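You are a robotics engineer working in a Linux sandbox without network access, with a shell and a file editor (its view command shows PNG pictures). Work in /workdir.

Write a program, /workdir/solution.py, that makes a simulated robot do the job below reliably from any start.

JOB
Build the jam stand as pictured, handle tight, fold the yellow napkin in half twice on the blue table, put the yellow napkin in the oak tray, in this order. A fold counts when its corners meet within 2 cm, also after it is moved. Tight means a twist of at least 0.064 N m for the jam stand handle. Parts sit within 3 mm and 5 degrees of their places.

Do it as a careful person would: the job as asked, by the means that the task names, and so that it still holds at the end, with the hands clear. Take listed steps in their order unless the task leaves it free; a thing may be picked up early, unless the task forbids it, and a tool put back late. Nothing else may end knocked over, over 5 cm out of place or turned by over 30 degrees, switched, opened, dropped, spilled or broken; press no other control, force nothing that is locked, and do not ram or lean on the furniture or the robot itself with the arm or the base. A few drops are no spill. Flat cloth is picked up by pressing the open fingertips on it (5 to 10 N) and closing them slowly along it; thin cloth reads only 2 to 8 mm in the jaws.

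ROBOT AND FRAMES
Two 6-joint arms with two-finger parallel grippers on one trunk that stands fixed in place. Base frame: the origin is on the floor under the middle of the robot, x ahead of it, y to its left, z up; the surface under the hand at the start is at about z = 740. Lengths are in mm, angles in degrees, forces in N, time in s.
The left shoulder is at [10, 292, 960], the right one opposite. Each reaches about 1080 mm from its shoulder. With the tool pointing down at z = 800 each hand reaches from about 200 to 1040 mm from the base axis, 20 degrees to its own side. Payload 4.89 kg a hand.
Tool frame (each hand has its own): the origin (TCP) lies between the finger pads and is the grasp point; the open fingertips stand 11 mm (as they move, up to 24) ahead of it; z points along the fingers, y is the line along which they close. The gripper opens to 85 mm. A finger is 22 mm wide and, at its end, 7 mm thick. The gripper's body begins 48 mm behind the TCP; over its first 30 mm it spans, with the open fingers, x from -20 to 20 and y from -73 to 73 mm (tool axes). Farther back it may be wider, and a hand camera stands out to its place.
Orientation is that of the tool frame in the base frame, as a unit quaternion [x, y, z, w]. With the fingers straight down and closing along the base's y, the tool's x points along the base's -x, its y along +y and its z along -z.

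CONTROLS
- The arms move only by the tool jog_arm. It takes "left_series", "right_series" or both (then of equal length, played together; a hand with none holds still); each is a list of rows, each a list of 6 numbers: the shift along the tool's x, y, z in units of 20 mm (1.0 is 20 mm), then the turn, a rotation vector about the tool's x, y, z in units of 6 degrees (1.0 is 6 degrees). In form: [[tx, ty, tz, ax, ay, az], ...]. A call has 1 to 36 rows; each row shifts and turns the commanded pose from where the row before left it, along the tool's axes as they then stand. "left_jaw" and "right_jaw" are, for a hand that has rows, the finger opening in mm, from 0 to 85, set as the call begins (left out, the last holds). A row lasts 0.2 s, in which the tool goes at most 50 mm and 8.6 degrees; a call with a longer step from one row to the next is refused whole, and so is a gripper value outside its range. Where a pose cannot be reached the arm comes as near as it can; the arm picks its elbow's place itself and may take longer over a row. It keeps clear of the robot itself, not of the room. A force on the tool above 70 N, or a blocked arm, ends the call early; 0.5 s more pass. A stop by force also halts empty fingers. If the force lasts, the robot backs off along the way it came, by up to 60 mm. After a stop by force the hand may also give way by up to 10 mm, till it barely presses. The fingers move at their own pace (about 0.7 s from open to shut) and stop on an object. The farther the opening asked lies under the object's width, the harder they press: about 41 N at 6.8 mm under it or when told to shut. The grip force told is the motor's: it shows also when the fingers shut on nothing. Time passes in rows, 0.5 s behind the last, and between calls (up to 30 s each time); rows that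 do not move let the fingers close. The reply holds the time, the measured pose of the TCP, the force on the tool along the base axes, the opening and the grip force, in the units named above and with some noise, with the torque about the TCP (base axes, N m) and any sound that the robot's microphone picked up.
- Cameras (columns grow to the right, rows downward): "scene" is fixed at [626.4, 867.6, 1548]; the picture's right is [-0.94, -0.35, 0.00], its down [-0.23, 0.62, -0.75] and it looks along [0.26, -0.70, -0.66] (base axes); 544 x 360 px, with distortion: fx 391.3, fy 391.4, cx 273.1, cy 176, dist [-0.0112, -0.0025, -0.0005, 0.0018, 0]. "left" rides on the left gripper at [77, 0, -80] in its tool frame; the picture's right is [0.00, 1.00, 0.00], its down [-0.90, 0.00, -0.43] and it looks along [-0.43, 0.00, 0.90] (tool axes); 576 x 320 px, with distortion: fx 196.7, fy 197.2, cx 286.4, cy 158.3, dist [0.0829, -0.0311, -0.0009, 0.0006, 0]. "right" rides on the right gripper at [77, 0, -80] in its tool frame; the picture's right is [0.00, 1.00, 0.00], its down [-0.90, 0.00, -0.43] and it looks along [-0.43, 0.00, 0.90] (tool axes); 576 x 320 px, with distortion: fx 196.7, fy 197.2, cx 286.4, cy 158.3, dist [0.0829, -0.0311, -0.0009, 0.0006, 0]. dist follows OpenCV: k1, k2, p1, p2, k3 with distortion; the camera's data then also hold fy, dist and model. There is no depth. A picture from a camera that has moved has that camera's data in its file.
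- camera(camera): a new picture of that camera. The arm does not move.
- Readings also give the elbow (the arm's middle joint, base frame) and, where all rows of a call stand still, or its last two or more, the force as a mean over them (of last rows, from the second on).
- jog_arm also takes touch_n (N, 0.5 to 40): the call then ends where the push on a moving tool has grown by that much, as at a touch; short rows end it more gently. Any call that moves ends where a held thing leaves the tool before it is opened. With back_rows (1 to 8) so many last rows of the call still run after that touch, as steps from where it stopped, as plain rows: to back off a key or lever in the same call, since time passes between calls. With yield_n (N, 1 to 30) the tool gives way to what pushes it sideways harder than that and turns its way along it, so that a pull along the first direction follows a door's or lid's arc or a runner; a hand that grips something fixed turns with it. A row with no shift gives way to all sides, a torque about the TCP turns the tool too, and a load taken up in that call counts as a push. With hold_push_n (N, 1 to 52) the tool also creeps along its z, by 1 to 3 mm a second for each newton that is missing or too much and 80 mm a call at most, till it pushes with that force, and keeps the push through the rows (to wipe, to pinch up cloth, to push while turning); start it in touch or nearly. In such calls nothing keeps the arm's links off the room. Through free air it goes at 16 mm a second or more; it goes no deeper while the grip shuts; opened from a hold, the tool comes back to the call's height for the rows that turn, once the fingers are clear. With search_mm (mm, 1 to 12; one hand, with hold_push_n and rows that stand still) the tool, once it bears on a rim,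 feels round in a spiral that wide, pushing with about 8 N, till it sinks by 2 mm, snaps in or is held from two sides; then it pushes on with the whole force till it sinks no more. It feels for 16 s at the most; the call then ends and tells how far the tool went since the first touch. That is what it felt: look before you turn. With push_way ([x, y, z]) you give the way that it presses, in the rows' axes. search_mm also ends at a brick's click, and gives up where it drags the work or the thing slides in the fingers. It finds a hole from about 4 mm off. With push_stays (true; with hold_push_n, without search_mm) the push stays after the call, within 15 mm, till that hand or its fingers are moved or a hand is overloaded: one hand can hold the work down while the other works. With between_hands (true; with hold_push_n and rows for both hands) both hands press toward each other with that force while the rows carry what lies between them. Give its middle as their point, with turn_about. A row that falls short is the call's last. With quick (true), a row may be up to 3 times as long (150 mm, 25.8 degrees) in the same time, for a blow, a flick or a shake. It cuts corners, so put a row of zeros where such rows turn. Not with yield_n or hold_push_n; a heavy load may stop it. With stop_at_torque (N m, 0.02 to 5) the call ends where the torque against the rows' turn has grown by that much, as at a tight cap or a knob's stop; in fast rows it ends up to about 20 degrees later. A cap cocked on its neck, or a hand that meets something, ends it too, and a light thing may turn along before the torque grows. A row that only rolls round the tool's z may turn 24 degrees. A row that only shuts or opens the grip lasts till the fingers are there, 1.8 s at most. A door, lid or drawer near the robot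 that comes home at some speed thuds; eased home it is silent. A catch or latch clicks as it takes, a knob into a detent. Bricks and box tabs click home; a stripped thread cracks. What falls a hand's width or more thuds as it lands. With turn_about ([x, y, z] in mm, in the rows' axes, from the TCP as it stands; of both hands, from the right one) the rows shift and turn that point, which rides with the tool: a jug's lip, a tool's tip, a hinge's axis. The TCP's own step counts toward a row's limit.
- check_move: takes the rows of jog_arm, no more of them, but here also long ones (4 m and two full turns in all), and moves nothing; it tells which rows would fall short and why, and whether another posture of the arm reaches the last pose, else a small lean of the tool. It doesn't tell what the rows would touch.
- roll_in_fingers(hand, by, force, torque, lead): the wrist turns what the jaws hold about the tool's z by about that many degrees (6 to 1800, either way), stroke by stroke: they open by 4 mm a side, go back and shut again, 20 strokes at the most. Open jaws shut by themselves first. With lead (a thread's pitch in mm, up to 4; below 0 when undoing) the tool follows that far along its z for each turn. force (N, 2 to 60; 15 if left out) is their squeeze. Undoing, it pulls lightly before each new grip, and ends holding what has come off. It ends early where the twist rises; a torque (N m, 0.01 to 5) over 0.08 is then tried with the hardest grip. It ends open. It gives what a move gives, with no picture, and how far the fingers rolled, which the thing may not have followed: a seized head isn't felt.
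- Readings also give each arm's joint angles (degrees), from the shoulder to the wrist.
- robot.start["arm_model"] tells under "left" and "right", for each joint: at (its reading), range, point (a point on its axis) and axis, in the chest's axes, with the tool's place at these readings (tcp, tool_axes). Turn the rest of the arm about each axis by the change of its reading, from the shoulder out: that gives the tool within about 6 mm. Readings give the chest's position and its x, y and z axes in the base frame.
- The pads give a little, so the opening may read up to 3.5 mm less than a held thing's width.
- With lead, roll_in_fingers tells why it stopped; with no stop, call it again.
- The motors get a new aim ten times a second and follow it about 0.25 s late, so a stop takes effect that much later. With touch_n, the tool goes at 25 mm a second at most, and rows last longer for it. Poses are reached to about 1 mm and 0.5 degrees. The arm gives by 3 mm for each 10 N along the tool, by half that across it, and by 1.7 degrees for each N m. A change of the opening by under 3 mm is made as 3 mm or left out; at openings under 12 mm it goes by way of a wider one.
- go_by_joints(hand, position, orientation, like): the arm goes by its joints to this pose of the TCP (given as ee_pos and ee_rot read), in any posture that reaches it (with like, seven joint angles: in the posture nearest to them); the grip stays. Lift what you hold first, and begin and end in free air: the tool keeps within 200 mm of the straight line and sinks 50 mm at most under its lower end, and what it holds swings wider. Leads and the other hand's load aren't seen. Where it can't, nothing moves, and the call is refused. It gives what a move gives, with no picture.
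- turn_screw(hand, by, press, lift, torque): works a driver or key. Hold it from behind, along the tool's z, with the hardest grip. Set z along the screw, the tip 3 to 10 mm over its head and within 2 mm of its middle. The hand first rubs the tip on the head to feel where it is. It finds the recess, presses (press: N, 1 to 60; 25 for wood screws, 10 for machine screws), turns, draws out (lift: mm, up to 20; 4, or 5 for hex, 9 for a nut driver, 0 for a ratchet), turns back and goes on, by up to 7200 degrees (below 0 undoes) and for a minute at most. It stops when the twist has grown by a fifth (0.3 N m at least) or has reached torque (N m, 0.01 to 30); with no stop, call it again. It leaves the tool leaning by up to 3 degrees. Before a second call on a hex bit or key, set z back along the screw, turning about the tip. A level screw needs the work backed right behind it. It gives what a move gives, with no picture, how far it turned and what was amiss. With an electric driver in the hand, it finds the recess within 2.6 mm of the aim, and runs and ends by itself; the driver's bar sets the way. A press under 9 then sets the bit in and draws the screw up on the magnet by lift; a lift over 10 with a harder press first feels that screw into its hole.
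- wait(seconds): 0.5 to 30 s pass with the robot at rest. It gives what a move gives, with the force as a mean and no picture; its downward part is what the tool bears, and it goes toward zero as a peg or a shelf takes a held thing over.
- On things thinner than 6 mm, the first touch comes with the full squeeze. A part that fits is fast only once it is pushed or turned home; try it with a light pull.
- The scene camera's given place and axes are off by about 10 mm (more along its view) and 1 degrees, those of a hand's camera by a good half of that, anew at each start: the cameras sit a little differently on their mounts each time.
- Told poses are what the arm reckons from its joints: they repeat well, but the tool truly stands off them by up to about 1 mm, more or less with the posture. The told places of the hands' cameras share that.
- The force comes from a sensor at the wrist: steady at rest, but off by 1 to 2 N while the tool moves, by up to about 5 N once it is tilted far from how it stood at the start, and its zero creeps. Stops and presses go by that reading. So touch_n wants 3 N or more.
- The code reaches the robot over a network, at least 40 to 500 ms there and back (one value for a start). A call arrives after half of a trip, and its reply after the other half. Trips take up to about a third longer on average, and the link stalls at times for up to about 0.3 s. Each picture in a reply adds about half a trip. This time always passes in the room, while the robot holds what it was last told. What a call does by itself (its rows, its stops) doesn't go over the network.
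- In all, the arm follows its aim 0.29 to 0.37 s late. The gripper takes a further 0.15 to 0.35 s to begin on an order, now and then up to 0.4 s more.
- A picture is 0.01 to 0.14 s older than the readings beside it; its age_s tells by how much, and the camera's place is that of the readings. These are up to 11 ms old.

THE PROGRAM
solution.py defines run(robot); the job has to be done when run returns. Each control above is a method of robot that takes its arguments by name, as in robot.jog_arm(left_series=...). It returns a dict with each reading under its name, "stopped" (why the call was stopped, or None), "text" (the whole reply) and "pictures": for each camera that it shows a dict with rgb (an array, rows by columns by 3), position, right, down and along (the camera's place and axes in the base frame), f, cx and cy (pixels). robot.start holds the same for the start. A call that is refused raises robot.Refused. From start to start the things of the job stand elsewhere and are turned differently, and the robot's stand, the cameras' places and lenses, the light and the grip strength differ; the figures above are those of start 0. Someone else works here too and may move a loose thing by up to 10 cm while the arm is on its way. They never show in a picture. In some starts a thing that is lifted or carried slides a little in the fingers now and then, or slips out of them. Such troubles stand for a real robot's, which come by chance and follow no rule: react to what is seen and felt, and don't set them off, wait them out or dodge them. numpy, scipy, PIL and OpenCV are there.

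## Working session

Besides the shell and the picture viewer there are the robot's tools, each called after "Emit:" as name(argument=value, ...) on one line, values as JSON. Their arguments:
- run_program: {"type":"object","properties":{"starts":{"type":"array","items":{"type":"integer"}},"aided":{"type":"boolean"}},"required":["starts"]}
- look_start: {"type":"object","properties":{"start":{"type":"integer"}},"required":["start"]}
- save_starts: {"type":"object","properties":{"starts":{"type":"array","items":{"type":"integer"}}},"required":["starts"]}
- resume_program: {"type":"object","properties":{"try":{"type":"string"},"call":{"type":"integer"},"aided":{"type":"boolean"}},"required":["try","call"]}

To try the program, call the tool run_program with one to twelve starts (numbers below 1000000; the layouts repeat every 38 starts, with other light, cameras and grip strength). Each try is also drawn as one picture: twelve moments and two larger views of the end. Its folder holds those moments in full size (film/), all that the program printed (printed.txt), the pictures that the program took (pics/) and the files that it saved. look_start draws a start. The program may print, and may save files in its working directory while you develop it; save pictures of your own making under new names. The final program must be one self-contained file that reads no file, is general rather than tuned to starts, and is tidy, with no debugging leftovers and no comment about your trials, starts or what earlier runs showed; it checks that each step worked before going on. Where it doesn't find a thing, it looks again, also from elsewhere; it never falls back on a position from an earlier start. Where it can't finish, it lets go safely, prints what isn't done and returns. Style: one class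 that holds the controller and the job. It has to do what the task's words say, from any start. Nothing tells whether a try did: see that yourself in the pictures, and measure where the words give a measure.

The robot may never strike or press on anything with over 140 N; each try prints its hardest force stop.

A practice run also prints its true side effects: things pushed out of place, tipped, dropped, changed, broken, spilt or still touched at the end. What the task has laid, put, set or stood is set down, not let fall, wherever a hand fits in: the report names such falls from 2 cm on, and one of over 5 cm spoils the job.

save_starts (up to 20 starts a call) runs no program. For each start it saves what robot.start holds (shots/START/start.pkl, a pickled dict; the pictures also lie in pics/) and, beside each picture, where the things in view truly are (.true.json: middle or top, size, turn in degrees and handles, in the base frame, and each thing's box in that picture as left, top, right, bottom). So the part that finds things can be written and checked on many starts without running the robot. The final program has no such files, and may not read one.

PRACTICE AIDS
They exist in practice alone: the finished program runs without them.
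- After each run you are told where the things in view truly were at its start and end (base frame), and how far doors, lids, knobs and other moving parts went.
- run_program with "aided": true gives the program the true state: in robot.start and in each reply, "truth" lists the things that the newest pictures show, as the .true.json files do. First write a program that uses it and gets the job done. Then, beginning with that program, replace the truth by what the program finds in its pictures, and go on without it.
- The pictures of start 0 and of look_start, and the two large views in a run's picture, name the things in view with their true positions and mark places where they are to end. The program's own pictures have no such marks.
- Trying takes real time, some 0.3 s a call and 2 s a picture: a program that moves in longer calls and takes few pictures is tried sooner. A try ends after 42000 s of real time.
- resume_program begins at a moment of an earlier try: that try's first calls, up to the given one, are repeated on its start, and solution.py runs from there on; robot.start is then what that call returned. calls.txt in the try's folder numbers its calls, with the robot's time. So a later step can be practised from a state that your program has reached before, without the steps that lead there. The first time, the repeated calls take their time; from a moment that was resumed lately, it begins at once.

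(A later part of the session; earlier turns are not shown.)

Emit:
run_program(starts=[38,39,40,41,42,43,44,45,46,47,48,52], aided=true)

```text
start 38: the program ran to its end; ended at 443 s after 188 calls; force stops 0; side effects: none; picture: runs/019_start38/film.png
truly, at the start (base frame, mm): jam stand base middle [686.0, -294.0, 755.0], turned -94.0 degrees; marmalade pot middle [827.0, -198.0, 770.0], turned -97.0 degrees; jam pot lid middle [920.0, -272.0, 754.0], turned -82.0 degrees; raspberry jam pot middle [796.0, -308.0, 770.0], turned -99.0 degrees; jam pot lid middle [918.0, -349.0, 754.0], turned -91.0 degrees; jam spoon middle [822.0, -463.0, 804.0], turned -94.0 degrees; jam spoon middle [874.0, -467.0, 804.0], turned -94.0 degrees; jam stand handle middle [1033.0, -222.0, 751.0], turned -166.0 degrees; yellow napkin middle [835.0, 25.0, 741.0], its own corners [[637.0, 177.0, 741.0], [679.0, -172.0, 741.0], [1034.0, -129.0, 741.0], [991.0, 221.0, 741.0]], 99% lying open; blue table top [960.0, 20.0, 740.0], turned -90.0 degrees; napkin tray top [903.0, 428.0, 745.0], turned -87.0 degrees; spoon block middle [848.0, -465.0, 751.0], turned -94.0 degrees
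truly, at the end (base frame, mm): jam stand base middle [686.0, -294.0, 755.0], turned -95.0 degrees; marmalade pot middle [896.0, -105.0, 768.0], turned -31.0 degrees; jam pot lid middle [920.0, -272.0, 754.0], turned -82.0 degrees; raspberry jam pot middle [796.0, -308.0, 770.0], turned -99.0 degrees; jam pot lid middle [918.0, -349.0, 754.0], turned -91.0 degrees; jam spoon middle [822.0, -463.0, 804.0], turned -94.0 degrees; jam spoon middle [874.0, -467.0, 804.0], turned -94.0 degrees; jam stand handle middle [686.0, -294.0, 820.0], turned -42.0 degrees; yellow napkin middle [835.0, 25.0, 741.0], its own corners [[637.0, 177.0, 741.0], [680.0, -172.0, 741.0], [1034.0, -129.0, 741.0], [991.0, 221.0, 741.0]], 99% lying open; blue table top [960.0, 20.0, 740.0], turned -90.0 degrees; napkin tray top [903.0, 428.0, 745.0], turned -87.0 degrees; oak tray middle [903.0, 428.0, 757.0], turned -87.0 degrees
~~~~~~~~~~~~~~~~^^
  File "solution.py", line 888, in build_stand
    self.persist(self.fit_round, name, side, RECESS_FLOOR, BASE_TOP - RECESS_FLOOR)
    ~~~~~~~~~~~~^^^^^^^^^^^^^^^^^^^^^^^^^^^^^^^^^^^^^^^^^^^^^^^^^^^^^^^^^^^^^^^^^^^
  File "solution.py", line 804, in persist
    return step(*arguments)
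  File "solution.py", line 855, in fit_round
    self.survey()
    ~~~~~~~~~~~^^
  File "solution.py", line 1102, in survey
    v = Job.survey(self, *a)
  File "solution.py", line 612, in survey
    raise self.Hitch('not found: ' + ', '.join(missing))
<run_path>.Job.Hitch: not found: marmalade

start 39: the program ran to its end; ended at 599 s after 268 calls; force stops 0; side effects: none; picture: runs/019_start39/film.png
truly, at the start (base frame, mm): jam stand base middle [704.0, -285.0, 755.0], turned -93.0 degrees; marmalade pot middle [822.0, -205.0, 770.0], turned -96.0 degrees; jam pot lid middle [928.0, -221.0, 754.0], turned -99.0 degrees; raspberry jam pot middle [800.0, -281.0, 770.0], turned -88.0 degrees; jam pot lid middle [888.0, -361.0, 754.0], turned -81.0 degrees; jam spoon middle [851.0, -464.0, 804.0], turned -98.0 degrees; jam spoon middle [903.0, -471.0, 804.0], turned -98.0 degrees; jam stand handle middle [1040.0, -272.0, 751.0], turned -144.0 degrees; yellow napkin middle [835.0, 25.0, 741.0], its own corners [[637.0, 177.0, 741.0], [679.0, -172.0, 741.0], [1034.0, -129.0, 741.0], [991.0, 221.0, 741.0]], 99% lying open; blue table top [960.0, 20.0, 740.0], turned -90.0 degrees; napkin tray top [812.0, 425.0, 745.0], turned -91.0 degrees
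truly, at the end (base frame, mm): jam stand base middle [704.0, -285.0, 755.0], turned -93.0 degrees; marmalade pot middle [823.0, -205.0, 770.0], turned -93.0 degrees; jam pot lid middle [928.0, -221.0, 754.0], turned -99.0 degrees; raspberry jam pot middle [824.0, -345.0, 770.0], turned -89.0 degrees; jam pot lid middle [888.0, -361.0, 754.0], turned -81.0 degrees; jam spoon middle [851.0, -464.0, 804.0], turned -98.0 degrees; jam spoon middle [903.0, -471.0, 804.0], turned -98.0 degrees; jam stand handle middle [704.0, -285.0, 820.0], turned -14.0 degrees; yellow napkin middle [835.0, 25.0, 741.0], its own corners [[637.0, 177.0, 741.0], [679.0, -172.0, 741.0], [1034.0, -129.0, 741.0], [991.0, 221.0, 741.0]], 99% lying open; blue table top [960.0, 20.0, 740.0], turned -90.0 degrees; napkin tray top [812.0, 425.0, 745.0], turned -91.0 degrees; spoon block middle [877.0, -468.0, 751.0], turned -98.0 degrees; oak tray middle [812.0, 425.0, 757.0], turned -91.0 degrees
ild_stand
    self.persist(self.fit_round, name, side, RECESS_FLOOR, BASE_TOP - RECESS_FLOOR)
    ~~~~~~~~~~~~^^^^^^^^^^^^^^^^^^^^^^^^^^^^^^^^^^^^^^^^^^^^^^^^^^^^^^^^^^^^^^^^^^^
  File "solution.py", line 804, in persist
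    return step(*arguments)
  File "solution.py", line 858, in fit_round
    self.seat(*self.bring(offset, -side * 90, depth + 22), depth)
    ~~~~~~~~~^^^^^^^^^^^^^^^^^^^^^^^^^^^^^^^^^^^^^^^^^^^^^^^^^^^^
  File "solution.py", line 774, in seat
    raise self.Hitch(f'the {self.held.name} does not go into its seat')
<run_path>.Job.Hitch: the marmalade does not go into its seat

start 40: the program ran to its end; ended at 765 s after 354 calls; force stops 0; side effects: tea napkin is still touched; picture: runs/019_start40/film.png
truly, at the start (base frame, mm): jam stand base middle [679.0, -274.0, 755.0], turned -85.0 degrees; marmalade pot middle [789.0, -224.0, 770.0], turned -117.0 degrees; jam pot lid middle [887.0, -236.0, 754.0], turned -77.0 degrees; raspberry jam pot middle [793.0, -317.0, 770.0], turned -100.0 degrees; jam pot lid middle [891.0, -385.0, 754.0], turned -96.0 degrees; jam spoon middle [757.0, -424.0, 804.0], turned -90.0 degrees; jam spoon middle [809.0, -424.0, 804.0], turned -90.0 degrees; jam stand handle middle [1080.0, -227.0, 751.0], turned -142.0 degrees; yellow napkin middle [835.0, 25.0, 741.0], its own corners [[637.0, 177.0, 741.0], [679.0, -172.0, 741.0], [1034.0, -129.0, 741.0], [991.0, 221.0, 741.0]], 99% lying open; blue table top [960.0, 20.0, 740.0], turned -90.0 degrees; napkin tray top [921.0, 396.0, 745.0], turned -102.0 degrees; spoon block middle [783.0, -424.0, 751.0], turned -90.0 degrees; oak tray middle [921.0, 396.0, 757.0], turned -102.0 degrees
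truly, at the end (base frame, mm): jam stand base middle [678.0, -273.0, 755.0], turned -85.0 degrees; marmalade pot middle [674.0, -220.0, 783.0], turned -157.0 degrees; jam pot lid middle [682.0, -327.0, 821.0], turned 5.0 degrees; raspberry jam pot middle [682.0, -327.0, 783.0], turned -58.0 degrees; jam pot lid middle [674.0, -221.0, 821.0], turned -130.0 degrees; jam spoon middle [710.0, -271.0, 804.0], turned -85.0 degrees; jam spoon middle [646.0, -276.0, 804.0], turned -86.0 degrees; jam stand handle middle [678.0, -273.0, 820.0], turned -20.0 degrees; yellow napkin middle [928.0, 402.0, 753.0], its own corners [[987.0, 445.0, 803.0], [1009.0, 437.0, 766.0], [1016.0, 441.0, 792.0], [984.0, 447.0, 804.0]], 23% lying open; blue table top [960.0, 20.0, 740.0], turned -90.0 degrees; napkin tray top [921.0, 396.0, 745.0], turned -102.0 degrees; oak tray middle [921.0, 396.0, 757.0], turned -102.0 degrees; toast rack middle [1210.0, 520.0, 800.0], turned -78.0 degrees; spoon block middle [783.0, -424.0, 751.0], turned -90.0 degrees; leaflet middle [1196.0, 99.0, 873.0], turned -91.0 degrees
.by_tips(start + (0, 60, 70), rz(-30) @ raised)]
    ~~~~~~~~~^^^^^^^^^^^^^^^^^^^^^^^^^^^^^^^^^^^^^^^^^^^^^^^^^^^^^^^^^^^^^^^^^^^^^^^^^^^^^^^^^^^^^^^^^^^^^^^^^^^^^^^^^^
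               + [self.by_tips(corner - back * way_in + height * UP, R) for back, height in ((170, 66), (90, 30), (0, 8))]}, step=15)
               ^^^^^^^^^^^^^^^^^^^^^^^^^^^^^^^^^^^^^^^^^^^^^^^^^^^^^^^^^^^^^^^^^^^^^^^^^^^^^^^^^^^^^^^^^^^^^^^^^^^^^^^^^^^^^^^^^^^^^^
  File "solution.py", line 450, in move
    raise self.Hitch(f'the {hand} hand did not get to its aim')
<run_path>.Job.Hitch: the left hand did not get to its aim

start 41: the program ran to its end; ended at 684 s after 320 calls; force stops 0; side effects: tea napkin is still touched; picture: runs/019_start41/film.png
truly, at the start (base frame, mm): jam stand base middle [684.0, -273.0, 755.0], turned -89.0 degrees; marmalade pot middle [793.0, -251.0, 770.0], turned -86.0 degrees; jam pot lid middle [913.0, -189.0, 754.0], turned -73.0 degrees; raspberry jam pot middle [804.0, -328.0, 770.0], turned -84.0 degrees; jam pot lid middle [835.0, -411.0, 754.0], turned -102.0 degrees; jam spoon middle [703.0, -433.0, 804.0], turned -91.0 degrees; jam spoon middle [755.0, -433.0, 804.0], turned -91.0 degrees; jam stand handle middle [1019.0, -276.0, 751.0], turned 164.0 degrees; yellow napkin middle [835.0, 25.0, 741.0], its own corners [[637.0, 177.0, 741.0], [679.0, -172.0, 741.0], [1034.0, -129.0, 741.0], [991.0, 221.0, 741.0]], 99% lying open; blue table top [960.0, 20.0, 740.0], turned -90.0 degrees; napkin tray top [939.0, 374.0, 745.0], turned -91.0 degrees; spoon block middle [729.0, -433.0, 751.0], turned -91.0 degrees
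truly, at the end (base frame, mm): jam stand base middle [682.0, -273.0, 755.0], turned -90.0 degrees; marmalade pot middle [682.0, -220.0, 783.0], turned -131.0 degrees; jam pot lid middle [681.0, -326.0, 821.0], turned -29.0 degrees; raspberry jam pot middle [682.0, -326.0, 783.0], turned -60.0 degrees; jam pot lid middle [682.0, -220.0, 821.0], turned -147.0 degrees; jam spoon middle [713.0, -273.0, 804.0], turned -89.0 degrees; jam spoon middle [650.0, -273.0, 804.0], turned -90.0 degrees; jam stand handle middle [682.0, -273.0, 820.0], turned -37.0 degrees; yellow napkin middle [659.0, 31.0, 748.0], its own corners [[592.0, 219.0, 740.0], [589.0, -89.0, 809.0], [591.0, -110.0, 823.0], [587.0, 202.0, 740.0]], 47% lying open; blue table top [960.0, 20.0, 740.0], turned -90.0 degrees; napkin tray top [939.0, 374.0, 745.0], turned -91.0 degrees; spoon block middle [729.0, -433.0, 751.0], turned -91.0 degrees
olution.py", line 1051, in do
    self.fold_again(crest, half)
    ~~~~~~~~~~~~~~~^^^^^^^^^^^^^
  File "solution.py", line 1013, in fold_again
    self.move(ways, step=20)
    ~~~~~~~~~^^^^^^^^^^^^^^^
  File "solution.py", line 445, in move
    if self.jog({hand: rows[hand] + [[0.0] * 6] for hand in ways}, jaw, **options):
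       ~~~~~~~~^^^^^^^^^^^^^^^^^^^^^^^^^^^^^^^^^^^^^^^^^^^^^^^^^^^^^^^^^^^^^^^^^^^
  File "solution.py", line 428, in jog
    raise self.Hitch(stop)
<run_path>.Job.Hitch: stopped in row 7 (right hand): the held thing left the tool; the commanded pose is now the measured one

start 42: the program ran to its end; ended at 41 s after 22 calls; force stops 0; side effects: none; picture: runs/019_start42/film.png
truly, at the start (base frame, mm): jam stand base middle [682.0, -297.0, 755.0], turned -92.0 degrees; marmalade pot middle [806.0, -239.0, 770.0], turned -96.0 degrees; jam pot lid middle [882.0, -289.0, 754.0], turned -87.0 degrees; raspberry jam pot middle [808.0, -329.0, 770.0], turned -89.0 degrees; jam pot lid middle [963.0, -352.0, 754.0], turned -106.0 degrees; jam spoon middle [852.0, -455.0, 804.0], turned -90.0 degrees; jam spoon middle [904.0, -455.0, 804.0], turned -90.0 degrees; jam stand handle middle [955.0, -234.0, 751.0], turned -169.0 degrees; yellow napkin middle [835.0, 25.0, 741.0], its own corners [[637.0, 177.0, 741.0], [679.0, -172.0, 741.0], [1034.0, -129.0, 741.0], [991.0, 221.0, 741.0]], 99% lying open; blue table top [960.0, 20.0, 740.0], turned -90.0 degrees; napkin tray top [763.0, 411.0, 745.0], turned -86.0 degrees; spoon block middle [878.0, -455.0, 751.0], turned -90.0 degrees
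truly, at the end (base frame, mm): jam stand base middle [682.0, -297.0, 755.0], turned -92.0 degrees; marmalade pot middle [806.0, -239.0, 770.0], turned -96.0 degrees; jam pot lid middle [882.0, -289.0, 754.0], turned -87.0 degrees; raspberry jam pot middle [808.0, -329.0, 770.0], turned -89.0 degrees; jam pot lid middle [963.0, -352.0, 754.0], turned -106.0 degrees; jam spoon middle [852.0, -455.0, 804.0], turned -90.0 degrees; jam spoon middle [904.0, -455.0, 804.0], turned -90.0 degrees; jam stand handle middle [955.0, -234.0, 751.0], turned -169.0 degrees; yellow napkin middle [835.0, 25.0, 741.0], its own corners [[637.0, 177.0, 741.0], [679.0, -172.0, 741.0], [1034.0, -129.0, 741.0], [991.0, 221.0, 741.0]], 99% lying open; blue table top [960.0, 20.0, 740.0], turned -90.0 degrees; napkin tray top [763.0, 411.0, 745.0], turned -86.0 degrees; spoon block middle [878.0, -455.0, 751.0], turned -90.0 degrees; milk jug middle [1230.0, -380.0, 790.0], turned -70.0 degrees; oak tray middle [763.0, 411.0, 757.0], turned -86.0 degrees; leaflet middle [1151.0, 104.0, 873.0], turned -90.0 degrees
 persist
    self.recover()
    ~~~~~~~~~~~~^^
  File "solution.py", line 1113, in recover
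    log('HITCH', repr(sys.exc_info()[1])); Job.recover(self)
                                           ~~~~~~~~~~~^^^^^^
  File "solution.py", line 797, in recover
    self.move({'right': [(p - 40 * R[:, 2], R), (np.r_[min(p[0], 880), p[1], 1000], R)]})
    ~~~~~~~~~^^^^^^^^^^^^^^^^^^^^^^^^^^^^^^^^^^^^^^^^^^^^^^^^^^^^^^^^^^^^^^^^^^^^^^^^^^^^
  File "solution.py", line 450, in move
    raise self.Hitch(f'the {hand} hand did not get to its aim')
<run_path>.Job.Hitch: the right hand did not get to its aim

start 43: the program ran to its end; ended at 523 s after 263 calls; force stops 0; side effects: none; picture: runs/019_start43/film.png
truly, at the start (base frame, mm): jam stand base middle [687.0, -299.0, 755.0], turned -86.0 degrees; marmalade pot middle [802.0, -210.0, 770.0], turned -85.0 degrees; jam pot lid middle [884.0, -252.0, 754.0], turned -100.0 degrees; raspberry jam pot middle [806.0, -311.0, 770.0], turned -87.0 degrees; jam pot lid middle [926.0, -402.0, 754.0], turned -114.0 degrees; jam spoon middle [739.0, -436.0, 804.0], turned -93.0 degrees; jam spoon middle [790.0, -438.0, 804.0], turned -93.0 degrees; jam stand handle middle [1002.0, -214.0, 751.0], turned -139.0 degrees; yellow napkin middle [835.0, 25.0, 741.0], its own corners [[637.0, 177.0, 741.0], [679.0, -172.0, 741.0], [1034.0, -129.0, 741.0], [991.0, 221.0, 741.0]], 99% lying open; blue table top [960.0, 20.0, 740.0], turned -90.0 degrees; napkin tray top [890.0, 406.0, 745.0], turned -66.0 degrees; spoon block middle [765.0, -437.0, 751.0], turned -93.0 degrees
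truly, at the end (base frame, mm): jam stand base middle [686.0, -298.0, 755.0], turned -86.0 degrees; marmalade pot middle [801.0, -210.0, 770.0], turned -88.0 degrees; jam pot lid middle [884.0, -252.0, 754.0], turned -100.0 degrees; raspberry jam pot middle [806.0, -311.0, 770.0], turned -87.0 degrees; jam pot lid middle [926.0, -402.0, 754.0], turned -114.0 degrees; jam spoon middle [739.0, -436.0, 804.0], turned -93.0 degrees; jam spoon middle [790.0, -438.0, 804.0], turned -93.0 degrees; jam stand handle middle [686.0, -298.0, 820.0], turned -41.0 degrees; yellow napkin middle [835.0, 25.0, 741.0], its own corners [[637.0, 177.0, 741.0], [679.0, -172.0, 741.0], [1034.0, -129.0, 741.0], [991.0, 221.0, 741.0]], 99% lying open; blue table top [960.0, 20.0, 740.0], turned -90.0 degrees; spoon block middle [765.0, -437.0, 751.0], turned -93.0 degrees; oak tray middle [890.0, 406.0, 757.0], turned -66.0 degrees
ild_stand
    self.persist(self.fit_round, name, side, RECESS_FLOOR, BASE_TOP - RECESS_FLOOR)
    ~~~~~~~~~~~~^^^^^^^^^^^^^^^^^^^^^^^^^^^^^^^^^^^^^^^^^^^^^^^^^^^^^^^^^^^^^^^^^^^
  File "solution.py", line 804, in persist
    return step(*arguments)
  File "solution.py", line 858, in fit_round
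    self.seat(*self.bring(offset, -side * 90, depth + 22), depth)
    ~~~~~~~~~^^^^^^^^^^^^^^^^^^^^^^^^^^^^^^^^^^^^^^^^^^^^^^^^^^^^
  File "solution.py", line 774, in seat
    raise self.Hitch(f'the {self.held.name} does not go into its seat')
<run_path>.Job.Hitch: the marmalade does not go into its seat

start 44: the program ran to its end; ended at 865 s after 366 calls; force stops 0; side effects: none; picture: runs/019_start44/film.png
truly, at the start (base frame, mm): jam stand base middle [672.0, -300.0, 755.0], turned -87.0 degrees; marmalade pot middle [865.0, -198.0, 770.0], turned -96.0 degrees; jam pot lid middle [889.0, -283.0, 754.0], turned -86.0 degrees; raspberry jam pot middle [804.0, -333.0, 770.0], turned -88.0 degrees; jam pot lid middle [920.0, -392.0, 754.0], turned -95.0 degrees; jam spoon middle [791.0, -435.0, 804.0], turned -95.0 degrees; jam spoon middle [843.0, -440.0, 804.0], turned -95.0 degrees; jam stand handle middle [978.0, -275.0, 751.0], turned -163.0 degrees; yellow napkin middle [835.0, 25.0, 741.0], its own corners [[637.0, 177.0, 741.0], [679.0, -172.0, 741.0], [1034.0, -129.0, 741.0], [991.0, 221.0, 741.0]], 99% lying open; blue table top [960.0, 20.0, 740.0], turned -90.0 degrees; napkin tray top [904.0, 417.0, 745.0], turned -74.0 degrees; spoon block middle [817.0, -438.0, 751.0], turned -95.0 degrees
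truly, at the end (base frame, mm): jam stand base middle [671.0, -299.0, 755.0], turned -87.0 degrees; marmalade pot middle [669.0, -246.0, 783.0], turned -136.0 degrees; jam pot lid middle [669.0, -246.0, 821.0], turned -129.0 degrees; raspberry jam pot middle [675.0, -353.0, 783.0], turned -39.0 degrees; jam pot lid middle [674.0, -351.0, 825.0], turned -72.0 degrees; jam spoon middle [703.0, -298.0, 804.0], turned -87.0 degrees; jam spoon middle [639.0, -300.0, 804.0], turned -86.0 degrees; jam stand handle middle [671.0, -299.0, 820.0], turned -34.0 degrees; yellow napkin middle [683.0, 140.0, 744.0], its own corners [[580.0, 200.0, 739.0], [628.0, 245.0, 741.0], [599.0, 233.0, 741.0], [580.0, 195.0, 739.0]], 27% lying open; blue table top [960.0, 20.0, 740.0], turned -90.0 degrees; napkin tray top [904.0, 417.0, 745.0], turned -74.0 degrees; oak tray middle [904.0, 417.0, 757.0], turned -74.0 degrees; spoon block middle [817.0, -438.0, 751.0], turned -95.0 degrees
Traceback (most recent call last):
  File "solution.py", line 1116, in run
    try: j.do()
         ~~~~^^
  File "solution.py", line 1052, in do
    self.lay_in_tray(tray)
    ~~~~~~~~~~~~~~~~^^^^^^
  File "solution.py", line 1032, in lay_in_tray
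    self.take_at_edge(y, R, 2.3)
    ~~~~~~~~~~~~~~~~~^^^^^^^^^^^
  File "solution.py", line 959, in take_at_edge
    raise self.Hitch('the corners of the napkin are not all in the jaws')
<run_path>.Job.Hitch: the corners of the napkin are not all in the jaws

start 45: the program ran to its end; ended at 655 s after 345 calls; force stops 0; side effects: none; picture: runs/019_start45/film.png
truly, at the start (base frame, mm): jam stand base middle [695.0, -276.0, 755.0], turned -92.0 degrees; marmalade pot middle [866.0, -183.0, 770.0], turned -91.0 degrees; jam pot lid middle [887.0, -259.0, 754.0], turned -92.0 degrees; raspberry jam pot middle [802.0, -283.0, 770.0], turned -86.0 degrees; jam pot lid middle [903.0, -359.0, 754.0], turned -64.0 degrees; jam spoon middle [720.0, -414.0, 804.0], turned -99.0 degrees; jam spoon middle [771.0, -422.0, 804.0], turned -99.0 degrees; jam stand handle middle [1006.0, -234.0, 751.0], turned 177.0 degrees; yellow napkin middle [835.0, 25.0, 741.0], its own corners [[637.0, 177.0, 741.0], [679.0, -172.0, 741.0], [1034.0, -129.0, 741.0], [991.0, 221.0, 741.0]], 99% lying open; blue table top [960.0, 20.0, 740.0], turned -90.0 degrees; napkin tray top [881.0, 395.0, 745.0], turned -89.0 degrees; spoon block middle [745.0, -418.0, 751.0], turned -99.0 degrees
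truly, at the end (base frame, mm): jam stand base middle [694.0, -276.0, 755.0], turned -92.0 degrees; marmalade pot middle [697.0, -222.0, 783.0], turned -140.0 degrees; jam pot lid middle [697.0, -223.0, 821.0], turned -137.0 degrees; raspberry jam pot middle [692.0, -329.0, 783.0], turned -45.0 degrees; jam pot lid middle [692.0, -328.0, 825.0], turned -18.0 degrees; jam spoon middle [726.0, -277.0, 804.0], turned -92.0 degrees; jam spoon middle [662.0, -275.0, 804.0], turned -92.0 degrees; jam stand handle middle [694.0, -276.0, 820.0], turned -155.0 degrees; yellow napkin middle [835.0, 25.0, 741.0], its own corners [[637.0, 177.0, 741.0], [679.0, -172.0, 741.0], [1034.0, -129.0, 741.0], [991.0, 221.0, 741.0]], 99% lying open; blue table top [960.0, 20.0, 740.0], turned -90.0 degrees; napkin tray top [881.0, 395.0, 745.0], turned -89.0 degrees; spoon block middle [745.0, -418.0, 751.0], turned -99.0 degrees; oak tray middle [881.0, 395.0, 757.0], turned -89.0 degrees; leaflet middle [1193.0, 205.0, 873.0], turned -93.0 degrees
Traceback (most recent call last):
  File "solution.py", line 1116, in run
    try: j.do()
         ~~~~^^
  File "solution.py", line 1049, in do
    tray = self.find_tray()
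  File "solution.py", line 1025, in find_tray
    raise self.Hitch('the tray is not found')
<run_path>.Job.Hitch: the tray is not found

start 46: the program ran to its end; ended at 78 s after 37 calls; force stops 0; side effects: none; picture: runs/019_start46/film.png
truly, at the start (base frame, mm): jam stand base middle [673.0, -339.0, 755.0], turned -94.0 degrees; marmalade pot middle [803.0, -200.0, 770.0], turned -80.0 degrees; jam pot lid middle [854.0, -296.0, 754.0], turned -84.0 degrees; raspberry jam pot middle [774.0, -337.0, 770.0], turned -84.0 degrees; jam pot lid middle [942.0, -409.0, 754.0], turned -97.0 degrees; jam spoon middle [779.0, -446.0, 804.0], turned -89.0 degrees; jam spoon middle [831.0, -445.0, 804.0], turned -89.0 degrees; jam stand handle middle [963.0, -209.0, 751.0], turned 178.0 degrees; yellow napkin middle [835.0, 25.0, 741.0], its own corners [[637.0, 177.0, 741.0], [679.0, -172.0, 741.0], [1034.0, -129.0, 741.0], [991.0, 221.0, 741.0]], 99% lying open; blue table top [960.0, 20.0, 740.0], turned -90.0 degrees; napkin tray top [955.0, 385.0, 745.0], turned -91.0 degrees; spoon block middle [805.0, -446.0, 751.0], turned -89.0 degrees
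truly, at the end (base frame, mm): jam stand base middle [673.0, -339.0, 755.0], turned -94.0 degrees; marmalade pot middle [803.0, -200.0, 770.0], turned -80.0 degrees; jam pot lid middle [854.0, -296.0, 754.0], turned -84.0 degrees; raspberry jam pot middle [774.0, -337.0, 770.0], turned -84.0 degrees; jam pot lid middle [942.0, -409.0, 754.0], turned -97.0 degrees; jam spoon middle [779.0, -446.0, 804.0], turned -89.0 degrees; jam spoon middle [831.0, -445.0, 804.0], turned -89.0 degrees; jam stand handle middle [963.0, -209.0, 751.0], turned 178.0 degrees; yellow napkin middle [835.0, 25.0, 741.0], its own corners [[637.0, 177.0, 741.0], [679.0, -172.0, 741.0], [1034.0, -129.0, 741.0], [991.0, 221.0, 741.0]], 99% lying open; blue table top [960.0, 20.0, 740.0], turned -90.0 degrees; napkin tray top [955.0, 385.0, 745.0], turned -91.0 degrees; spoon block middle [805.0, -446.0, 751.0], turned -89.0 degrees; milk jug middle [1230.0, -380.0, 790.0], turned -70.0 degrees
y", line 599, in survey
    self.travel(*self.overlook('right', (x, y, TABLE), 360), jaw=85)
    ~~~~~~~~~~~^^^^^^^^^^^^^^^^^^^^^^^^^^^^^^^^^^^^^^^^^^^^^^^^^^^^^
  File "solution.py", line 524, in travel
    self.move({'right': list(zip(np.linspace(*ends, len(turns)), turns)) + [(p, R)]}, jaw, 30 if self.held else 40)
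    ~~~~~~~~~^^^^^^^^^^^^^^^^^^^^^^^^^^^^^^^^^^^^^^^^^^^^^^^^^^^^^^^^^^^^^^^^^^^^^^^^^^^^^^^^^^^^^^^^^^^^^^^^^^^^^^
  File "solution.py", line 450, in move
    raise self.Hitch(f'the {hand} hand did not get to its aim')
<run_path>.Job.Hitch: the right hand did not get to its aim

start 47: the program ran to its end; ended at 547 s after 243 calls; force stops 0; side effects: tea napkin is still touched; picture: runs/019_start47/film.png
truly, at the start (base frame, mm): jam stand base middle [688.0, -317.0, 755.0], turned -90.0 degrees; marmalade pot middle [800.0, -236.0, 770.0], turned -76.0 degrees; jam pot lid middle [909.0, -254.0, 754.0], turned -107.0 degrees; raspberry jam pot middle [785.0, -315.0, 770.0], turned -88.0 degrees; jam pot lid middle [960.0, -398.0, 754.0], turned -76.0 degrees; jam spoon middle [840.0, -456.0, 804.0], turned -66.0 degrees; jam spoon middle [887.0, -434.0, 804.0], turned -66.0 degrees; jam stand handle middle [999.0, -230.0, 751.0], turned 164.0 degrees; yellow napkin middle [835.0, 25.0, 741.0], its own corners [[637.0, 177.0, 741.0], [679.0, -172.0, 741.0], [1034.0, -129.0, 741.0], [991.0, 221.0, 741.0]], 99% lying open; blue table top [960.0, 20.0, 740.0], turned -90.0 degrees; napkin tray top [879.0, 431.0, 745.0], turned -68.0 degrees
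truly, at the end (base frame, mm): jam stand base middle [687.0, -317.0, 755.0], turned -91.0 degrees; marmalade pot middle [688.0, -264.0, 783.0], turned -108.0 degrees; jam pot lid middle [689.0, -264.0, 821.0], turned -154.0 degrees; raspberry jam pot middle [686.0, -370.0, 783.0], turned -43.0 degrees; jam pot lid middle [687.0, -369.0, 821.0], turned 27.0 degrees; jam spoon middle [719.0, -317.0, 804.0], turned -91.0 degrees; jam spoon middle [655.0, -316.0, 804.0], turned -91.0 degrees; jam stand handle middle [687.0, -317.0, 820.0], turned -21.0 degrees; yellow napkin middle [657.0, 33.0, 748.0], its own corners [[592.0, 219.0, 740.0], [567.0, -73.0, 825.0], [591.0, -93.0, 834.0], [589.0, 205.0, 740.0]], 46% lying open; blue table top [960.0, 20.0, 740.0], turned -90.0 degrees; napkin tray top [879.0, 431.0, 745.0], turned -68.0 degrees; spoon block middle [863.0, -445.0, 751.0], turned -66.0 degrees; leaflet middle [1164.0, 27.0, 873.0], turned -94.0 degrees
olution.py", line 1051, in do
    self.fold_again(crest, half)
    ~~~~~~~~~~~~~~~^^^^^^^^^^^^^
  File "solution.py", line 1013, in fold_again
    self.move(ways, step=20)
    ~~~~~~~~~^^^^^^^^^^^^^^^
  File "solution.py", line 445, in move
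    if self.jog({hand: rows[hand] + [[0.0] * 6] for hand in ways}, jaw, **options):
       ~~~~~~~~^^^^^^^^^^^^^^^^^^^^^^^^^^^^^^^^^^^^^^^^^^^^^^^^^^^^^^^^^^^^^^^^^^^
  File "solution.py", line 428, in jog
    raise self.Hitch(stop)
<run_path>.Job.Hitch: stopped in row 8 (right hand): the held thing left the tool; the commanded pose is now the measured one

start 48: the program ran to its end; ended at 766 s after 371 calls; force stops 0; side effects: none; picture: runs/019_start48/film.png
truly, at the start (base frame, mm): jam stand base middle [682.0, -292.0, 755.0], turned -88.0 degrees; marmalade pot middle [782.0, -214.0, 770.0], turned -79.0 degrees; jam pot lid middle [950.0, -184.0, 754.0], turned -116.0 degrees; raspberry jam pot middle [799.0, -340.0, 770.0], turned -79.0 degrees; jam pot lid middle [893.0, -285.0, 754.0], turned -55.0 degrees; jam spoon middle [725.0, -443.0, 804.0], turned -94.0 degrees; jam spoon middle [777.0, -446.0, 804.0], turned -94.0 degrees; jam stand handle middle [980.0, -304.0, 751.0], turned 172.0 degrees; yellow napkin middle [835.0, 25.0, 741.0], its own corners [[637.0, 177.0, 741.0], [679.0, -172.0, 741.0], [1034.0, -129.0, 741.0], [991.0, 221.0, 741.0]], 99% lying open; blue table top [960.0, 20.0, 740.0], turned -90.0 degrees; napkin tray top [856.0, 398.0, 745.0], turned -106.0 degrees; oak tray middle [856.0, 398.0, 757.0], turned -106.0 degrees; spoon block middle [751.0, -445.0, 751.0], turned -94.0 degrees
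truly, at the end (base frame, mm): jam stand base middle [680.0, -290.0, 755.0], turned -87.0 degrees; marmalade pot middle [678.0, -237.0, 783.0], turned -118.0 degrees; jam pot lid middle [684.0, -343.0, 821.0], turned -72.0 degrees; raspberry jam pot middle [683.0, -343.0, 783.0], turned -30.0 degrees; jam pot lid middle [678.0, -237.0, 821.0], turned -99.0 degrees; jam spoon middle [712.0, -288.0, 804.0], turned -87.0 degrees; jam spoon middle [649.0, -292.0, 804.0], turned -86.0 degrees; jam stand handle middle [680.0, -290.0, 820.0], turned -23.0 degrees; yellow napkin middle [854.0, 408.0, 748.0], its own corners [[956.0, 466.0, 747.0], [965.0, 462.0, 747.0], [962.0, 464.0, 748.0], [956.0, 466.0, 746.0]], 26% lying open; blue table top [960.0, 20.0, 740.0], turned -90.0 degrees; napkin tray top [856.0, 398.0, 745.0], turned -106.0 degrees; spoon block middle [751.0, -445.0, 751.0], turned -94.0 degrees; oak tray middle [856.0, 398.0, 757.0], turned -106.0 degrees

start 52: the program ran to its end; ended at 652 s after 264 calls; force stops 0; side effects: none; picture: runs/019_start52/film.png
truly, at the start (base frame, mm): jam stand base middle [679.0, -344.0, 755.0], turned -82.0 degrees; marmalade pot middle [793.0, -217.0, 770.0], turned -98.0 degrees; jam pot lid middle [948.0, -251.0, 754.0], turned -58.0 degrees; raspberry jam pot middle [788.0, -316.0, 770.0], turned -92.0 degrees; jam pot lid middle [950.0, -341.0, 754.0], turned -105.0 degrees; jam spoon middle [873.0, -445.0, 804.0], turned -107.0 degrees; jam spoon middle [922.0, -460.0, 804.0], turned -107.0 degrees; jam stand handle middle [1070.0, -228.0, 751.0], turned -163.0 degrees; yellow napkin middle [835.0, 25.0, 741.0], its own corners [[637.0, 177.0, 741.0], [679.0, -172.0,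 741.0], [1034.0, -129.0, 741.0], [991.0, 221.0, 741.0]], 99% lying open; blue table top [960.0, 20.0, 740.0], turned -90.0 degrees; napkin tray top [941.0, 431.0, 745.0], turned -82.0 degrees
truly, at the end (base frame, mm): jam stand base middle [678.0, -345.0, 755.0], turned -82.0 degrees; marmalade pot middle [794.0, -219.0, 770.0], turned -98.0 degrees; jam pot lid middle [948.0, -251.0, 754.0], turned -58.0 degrees; raspberry jam pot middle [788.0, -316.0, 770.0], turned -92.0 degrees; jam pot lid middle [950.0, -341.0, 754.0], turned -105.0 degrees; jam spoon middle [873.0, -445.0, 804.0], turned -107.0 degrees; jam spoon middle [922.0, -460.0, 804.0], turned -107.0 degrees; jam stand handle middle [678.0, -345.0, 820.0], turned -32.0 degrees; yellow napkin middle [835.0, 25.0, 741.0], its own corners [[637.0, 177.0, 741.0], [679.0, -172.0, 741.0], [1034.0, -129.0, 741.0], [991.0, 221.0, 741.0]], 99% lying open; blue table top [960.0, 20.0, 740.0], turned -90.0 degrees; napkin tray top [941.0, 431.0, 745.0], turned -82.0 degrees; spoon block middle [897.0, -453.0, 751.0], turned -107.0 degrees
ild_stand
    self.persist(self.fit_round, name, side, RECESS_FLOOR, BASE_TOP - RECESS_FLOOR)
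    ~~~~~~~~~~~~^^^^^^^^^^^^^^^^^^^^^^^^^^^^^^^^^^^^^^^^^^^^^^^^^^^^^^^^^^^^^^^^^^^
  File "solution.py", line 804, in persist
    return step(*arguments)
  File "solution.py", line 858, in fit_round
    self.seat(*self.bring(offset, -side * 90, depth + 22), depth)
    ~~~~~~~~~^^^^^^^^^^^^^^^^^^^^^^^^^^^^^^^^^^^^^^^^^^^^^^^^^^^^
  File "solution.py", line 774, in seat
    raise self.Hitch(f'the {self.held.name} does not go into its seat')
<run_path>.Job.Hitch: the marmalade does not go into its seat
```

```bash
cd /workdir; for s in 38 39 40 41 42 43 44 45 46 47 48 52; do echo "== $s"; grep -E "^HITCH|reach|REFUSED" runs/019_start$s/log.txt | cut -c1-330 | sed 's/F \[[^]]*\]//' | head -6; done
```

```text
== 38
HITCH Hitch('the marmalade does not go into its seat')
HITCH Hitch('the marmalade does not go into its seat')
HITCH Hitch('stopped in row 7 (right hand): the held thing left the tool; the commanded pose is now the measured one')
HITCH Hitch('not found: marmalade')
== 39
HITCH Hitch('the marmalade does not go into its seat')
HITCH Hitch('the marmalade does not go into its seat')
HITCH Hitch('the marmalade does not go into its seat')
HITCH Hitch('the marmalade does not go into its seat')
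== 40
33 R 77.6 take_lying<stand_handle [983.0, -224.0, 837.2]  w 21.3 0.0  ['right hand out of reach, approached as far as the arm can: row 12 (row 12: joint 6 at its end (1 is at the shoulder); short by 3.0 mm and 6.0 degrees)']
HITCH Hitch('the right hand did not get to its aim')
HITCH Hitch('the raspberry does not go into its seat')
HITCH Hitch('the lid is not in the jaws')
== 41
HITCH Hitch('the raspberry does not go into its seat')
HITCH Hitch('stopped in row 6 (right hand): the held thing left the tool; the commanded pose is now the measured one')
HITCH Hitch('the raspberry does not go into its seat')
== 42
18 R 35.3 take_lying<stand_handle [945.5, -200.5, 842.5]  w 21.2 0.1  ['right hand out of reach, approached as far as the arm can: row 2 (row 2: joint 3 at its end (1 is at the shoulder); short by 2.0 mm and 3.0 degrees)']
HITCH Hitch('the right hand did not get to its aim')
22 R 41.3 recover [943.2, -201.0, 868.1]  w 33.2 0.0  ['right hand out of reach, approached as far as the arm can: row 1 (row 1: joint 3 at its end (1 is at the shoulder); short by 21.0 mm and 0.0 degrees)']
== 43
HITCH Hitch('the marmalade does not go into its seat')
HITCH Hitch('the marmalade does not go into its seat')
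HITCH Hitch('the marmalade does not go into its seat')
HITCH Hitch('the marmalade does not go into its seat')
== 44
HITCH Hitch('the marmalade does not go into its seat')
HITCH Hitch('the raspberry does not go into its seat')
== 45
HITCH Hitch('stopped in row 4 (right hand): the held thing left the tool; the commanded pose is now the measured one')
HITCH Hitch('the marmalade does not go into its seat')
HITCH Hitch('the raspberry does not go into its seat')
== 46
18 R 44.1 take_lying<stand_handle [956.9, -204.5, 838.3]  w 21.2 0.0  ['right hand out of reach, approached as far as the arm can: row 13 (row 13: joint 6 at its end (1 is at the shoulder); short by 3.0 mm and 5.0 degrees)']
HITCH Hitch('the right hand did not get to its aim')
23 R 54.4 travel<survey<stand_handle [880.1, -204.4, 1000.2]  w 85.3 0.0  ['right hand out of reach, approached as far as the arm can: row 2 (row 2: joint 6 at its end (1 is at the shoulder); short by 6.0 mm and 7.0 degrees)']
HITCH Hitch('the right hand did not get to its aim')
28 R 62.8 travel<survey<stand_handle [879.7, -203.2, 1000.3]  w 85.3 0.1  ['right hand out of reach, approached as far as the arm can: row 2 (row 2: joint 6 at its end (1 is at the shoulder); short by 6.0 mm and 8.0 degrees)']
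HITCH Hitch('the right hand did not get to its aim')
== 47
HITCH Hitch('the raspberry is no longer where it was')
== 48
HITCH Hitch('the raspberry does not go into its seat')
HITCH Hitch('the raspberry does not go into its seat')
== 52
HITCH Hitch('the marmalade does not go into its seat')
HITCH Hitch('the marmalade does not go into its seat')
HITCH Hitch('the marmalade does not go into its seat')
HITCH Hitch('the marmalade does not go into its seat')
```

```bash
cd /workdir; cut -c1-175 runs/019_start43/log.txt | grep -v "^   AT" | sed 's/stopped in row \([0-9]*\) (right hand): the force on the tool changed.*/TOUCHED \1/' | sed -n 14,105p
```

```text
12 LOOK right calibrate
13 R 18.9 calibrate [741.7, -36.5, 1001.3] F [-0.2, 0.0, -0.4] w 85.1 0.0  
   MOUNT [-3.8 -3.1 -4.5 -0.1  0.4 -0.1]
14 R 23.1 travel<survey<stand_handle [846.0, -340.2, 1009.8] F [-0.31, -0.37, 0.18] w 85.1 0.1  
15 LOOK right survey<stand_handle
16 R 29.3 travel<survey<stand_handle [908.0, -429.1, 1017.6] F [0.41, -0.22, 0.14] w 85.1 0.1  
17 LOOK right survey<stand_handle
18 R 32.3 travel<survey<stand_handle [784.9, -480.1, 1009.8] F [-0.83, -0.29, -0.17] w 85.1 0.1  
19 LOOK right survey<stand_handle
20 R 37.7 travel<take_lying<stand_handle [994.4, -260.3, 838.4] F [0.76, -0.15, 1.23] w 60.3 0.0  
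21 LOOK right confirm<take_lying<stand_handle
   FIT lying handle [1000.6 -213.2  740.   -54.8] moved [ 0.3 -1.8  0.  -0.2] sight 1.00 match 0.73 off [-1.4  0.8] yaw -5.8 z [728.0, 774.0] tilt 87
22 R 40.0 take_lying<stand_handle [1001.2, -241.2, 793.3] F [0.1, -0.4, 0.7] w 21.1 0.1  
23 R 43.3 take_lying<stand_handle [1005.5, -231.2, 770.2] F [0.6, -0.2, 1.8] w 21.1 0.1 TOUCHED 14
24 R 45.0 take_lying<stand_handle [1005.5, -231.3, 770.2] F [0.41, -0.22, 1.23] w 13.3 0.1  
25 R 46.1 take_lying<stand_handle [1004.9, -230.5, 768.8] F [0.0, -0.4, 2.1] w 13.3 0.1 TOUCHED 3
26 R 48.0 grip<take_lying<stand_handle [1004.9, -230.6, 769.1] F [0.22, -0.39, 1.64] w 10.0 40.0  
27 R 49.9 take_lying<stand_handle [995.1, -259.8, 830.9] F [0.3, 0.2, 0.1] w 10.0 39.7  
28 R 54.1 travel<bring<stand_handle [667.1, -299.8, 874.3] F [2.2, 1.4, 0.2] w 9.6 39.6  
29 LOOK right confirm<bring<stand_handle
   FIT base [ 684.6 -298.7  740.     4. ] moved [-0.9 -1.7  0.   0.2] sight 0.27 match 0.93 off [-2.4  0.3] yaw 0.0 z [740.0, 771.0] tilt 0
30 R 55.9 touch_down<stand_handle [666.8, -286.2, 851.5] F [2.4, 1.1, 0.1] w 9.6 40.2  
31 R 58.6 touch_down<stand_handle [667.0, -286.3, 836.4] F [2.7, 1.8, 1.1] w 9.6 39.7 TOUCHED 11
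   TOUCH -1.4
32 R 60.3 touch_down<seat<stand_handle [667.2, -300.5, 853.7] F [2.4, 2.2, 0.2] w 9.6 39.3  
33 R 62.4 touch_down<seat<stand_handle [666.1, -300.1, 845.6] F [2.7, 1.7, 0.7] w 9.6 39.7 TOUCHED 7
   TOUCH 6.2
34 R 63.6 touch_down<seat<stand_handle [668.1, -300.9, 848.1] F [2.1, 1.9, -0.3] w 9.6 40.5  
35 R 65.7 touch_down<seat<stand_handle [668.2, -300.3, 839.4] F [2.4, 1.7, 1.8] w 9.6 39.2 TOUCHED 8
   TOUCH 0.0
36 R 67.4 release<stand_handle [668.1, -300.3, 839.4] F [2.35, 1.63, 1.24] w 23.7 0.0  
37 R 69.1 release<stand_handle [611.6, -305.5, 857.6] F [3.1, 1.7, 0.2] w 23.7 0.0  
38 R 73.2 travel<tighten_handle [684.7, -299.1, 955.3] F [-0.58, -0.07, -0.24] w 85.1 0.1  
39 LOOK right confirm<tighten_handle
   FIT base [ 686.4 -298.2  740.     3.6] moved [ 1.8  0.5  0.  -0.4] sight 0.88 match 0.99 off [ 0.4 -0.2] yaw -0.4 z [740.0, 771.0] tilt 0
40 L 77.8 tighten_handle [674.0, -235.5, 793.3] F [-0.6, 0.2, -1.0] w 0.0 31.6  
41 L 80.2 tighten_handle [674.5, -235.6, 774.3] F [-0.4, 0.4, 0.3] w 0.0 32.1 stopped in row 9 (left hand): the force on the tool changed by as much as was asked; the commande
42 L 81.4 tighten_handle [674.3, -235.5, 774.1] F [-2.69, 2.22, 10.35] w 0.0 31.7  
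43 R 83.3 tighten_handle [685.8, -298.6, 873.6] F [0.4, -0.4, 0.6] w 45.1 0.1  
44 R 85.2 tighten_handle [685.8, -298.6, 873.0] F [0.95, -0.65, 0.48] w 27.8 17.6  
45 R 160.4 tighten_handle [685.6, -297.6, 871.8] F [0.29, -0.19, -0.1] w 41.1 0.0 the twist at the wrist rose to the torque asked for ['fingers rolled: 1025.0', 'strokes: 8']
46 R 162.1 tighten_handle [686.5, -297.8, 931.8] F [0.4, 0.1, -0.3] w 50.0 0.1  
47 L 167.0 tighten_handle [583.4, 328.3, 1044.7] F [-0.8, 0.0, -0.1] w 0.0 32.0  
48 R 171.3 travel<survey<fit_round [844.2, -340.5, 1009.6] F [-0.65, -0.04, 0.34] w 85.1 0.1  
49 LOOK right survey<fit_round
50 R 174.3 travel<take_standing<fit_round [802.5, -208.4, 857.0] F [0.14, -0.32, 0.1] w 72.2 0.0  
51 LOOK right confirm<take_standing<fit_round
   FIT marmalade [ 801.  -209.8  740.    -0. ] moved [ 0.  -0.9  0.  -0. ] sight 1.00 match 0.81 off [-1.   0.2] yaw -5.0 z [740.0, 800.0] tilt 0
52 R 178.0 take_standing<fit_round [800.1, -209.6, 797.3] F [-0.3, 0.0, 1.0] w 72.2 0.1  
53 R 179.8 grip<take_standing<fit_round [800.1, -209.5, 797.5] F [-0.33, 0.16, 0.9] w 55.9 40.3  
54 R 184.1 travel<bring<fit_round [681.6, -244.4, 841.4] F [0.1, 0.0, -1.3] w 55.9 40.4  
55 LOOK right confirm<bring<fit_round
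   FIT base [ 685.1 -301.4  740.     2.7] moved [ 0.4 -3.2  0.  -0.9] sight 0.44 match 0.82 off [-0.9 -3.4] yaw -1.3 z [740.0, 771.0] tilt 0
56 R 185.7 touch_down<seat<fit_round [682.5, -248.2, 827.6] F [0.0, 0.2, -1.2] w 55.9 39.5  
57 R 187.8 touch_down<seat<fit_round [682.6, -247.7, 819.2] F [-0.3, -0.4, 0.5] w 55.9 40.2 TOUCHED 7
   TOUCH 8.7
58 R 189.0 touch_down<seat<fit_round [682.8, -247.9, 822.8] F [-0.1, -0.2, -1.9] w 55.9 39.9  
59 R 190.6 touch_down<seat<fit_round [683.7, -247.4, 819.4] F [-0.1, 0.0, 0.5] w 55.9 39.9 TOUCHED 5
   TOUCH 8.9
60 R 191.9 touch_down<seat<fit_round [682.5, -247.0, 823.3] F [0.1, -0.1, -2.1] w 55.9 39.9  
61 R 193.3 touch_down<seat<fit_round [682.8, -247.0, 819.4] F [-0.2, -0.1, -1.8] w 55.9 40.0 TOUCHED 4
   TOUCH 8.9
62 R 194.6 touch_down<seat<fit_round [681.9, -246.6, 822.4] F [0.0, -0.2, -1.9] w 55.9 39.7  
63 R 196.1 touch_down<seat<fit_round [681.5, -246.3, 819.3] F [0.0, -0.4, 0.2] w 55.9 39.5 TOUCHED 5
   TOUCH 8.8
64 R 197.3 touch_down<seat<fit_round [681.1, -247.2, 822.7] F [0.0, 0.1, -1.8] w 55.9 39.7  
65 R 198.9 touch_down<seat<fit_round [681.0, -247.0, 819.4] F [0.3, 0.0, -1.7] w 55.9 39.7 TOUCHED 5
   TOUCH 8.9
66 R 200.2 touch_down<seat<fit_round [681.2, -249.6, 822.4] F [-0.1, 0.5, -1.9] w 55.9 39.9  
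67 R 201.6 touch_down<seat<fit_round [681.6, -249.1, 819.6] F [-0.3, -0.2, -1.5] w 55.9 40.0 TOUCHED 4
   TOUCH 9.1
68 R 202.9 touch_down<seat<fit_round [682.7, -248.4, 822.8] F [0.0, 0.0, -2.3] w 55.9 40.2  
69 R 204.5 touch_down<seat<fit_round [683.0, -248.5, 819.3] F [0.2, 0.4, 0.4] w 55.9 39.9 TOUCHED 5
   TOUCH 8.8
70 R 205.8 touch_down<seat<fit_round [685.4, -248.4, 823.0] F [-0.3, 0.0, -1.7] w 55.9 40.3  
71 R 207.3 touch_down<seat<fit_round [685.0, -248.0, 819.3] F [0.0, -0.4, 0.5] w 55.9 39.8 TOUCHED 5
   TOUCH 8.8
72 R 208.6 touch_down<seat<fit_round [684.5, -245.4, 823.1] F [0.3, -0.4, -1.8] w 55.9 39.7  
73 R 210.2 touch_down<seat<fit_round [684.6, -245.7, 819.3] F [-0.1, 0.5, 0.3] w 55.9 39.3 TOUCHED 5
   TOUCH 8.8
74 R 211.4 touch_down<seat<fit_round [683.1, -245.6, 823.1] F [0.3, -0.3, -2.2] w 55.9 40.3  
75 R 213.0 touch_down<seat<fit_round [683.2, -245.1, 818.6] F [0.1, -0.2, -1.8] w 55.9 39.9 TOUCHED 5
   TOUCH 8.1
76 R 214.3 touch_down<seat<fit_round [681.1, -245.3, 821.7] F [0.4, -0.2, -2.6] w 55.9 39.0  
77 R 215.8 touch_down<seat<fit_round [681.7, -244.9, 818.3] F [0.8, 1.6, -1.3] w 55.9 39.7 TOUCHED 5
   TOUCH 7.8
78 R 217.1 touch_down<seat<fit_round [679.9, -246.7, 821.9] F [0.1, -0.2, -2.0] w 55.9 40.6  
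79 R 218.6 touch_down<seat<fit_round [680.0, -246.3, 819.4] F [0.0, -0.4, -1.8] w 55.9 39.9 TOUCHED 4
   TOUCH 8.9
80 R 219.8 touch_down<seat<fit_round [679.4, -247.6, 822.4] F [0.5, 0.2, -2.6] w 55.9 39.9  
81 R 221.3 touch_down<seat<fit_round [679.3, -247.4, 819.5] F [0.3, 0.1, -2.0] w 55.9 40.2 TOUCHED 5
   TOUCH 9.0
```

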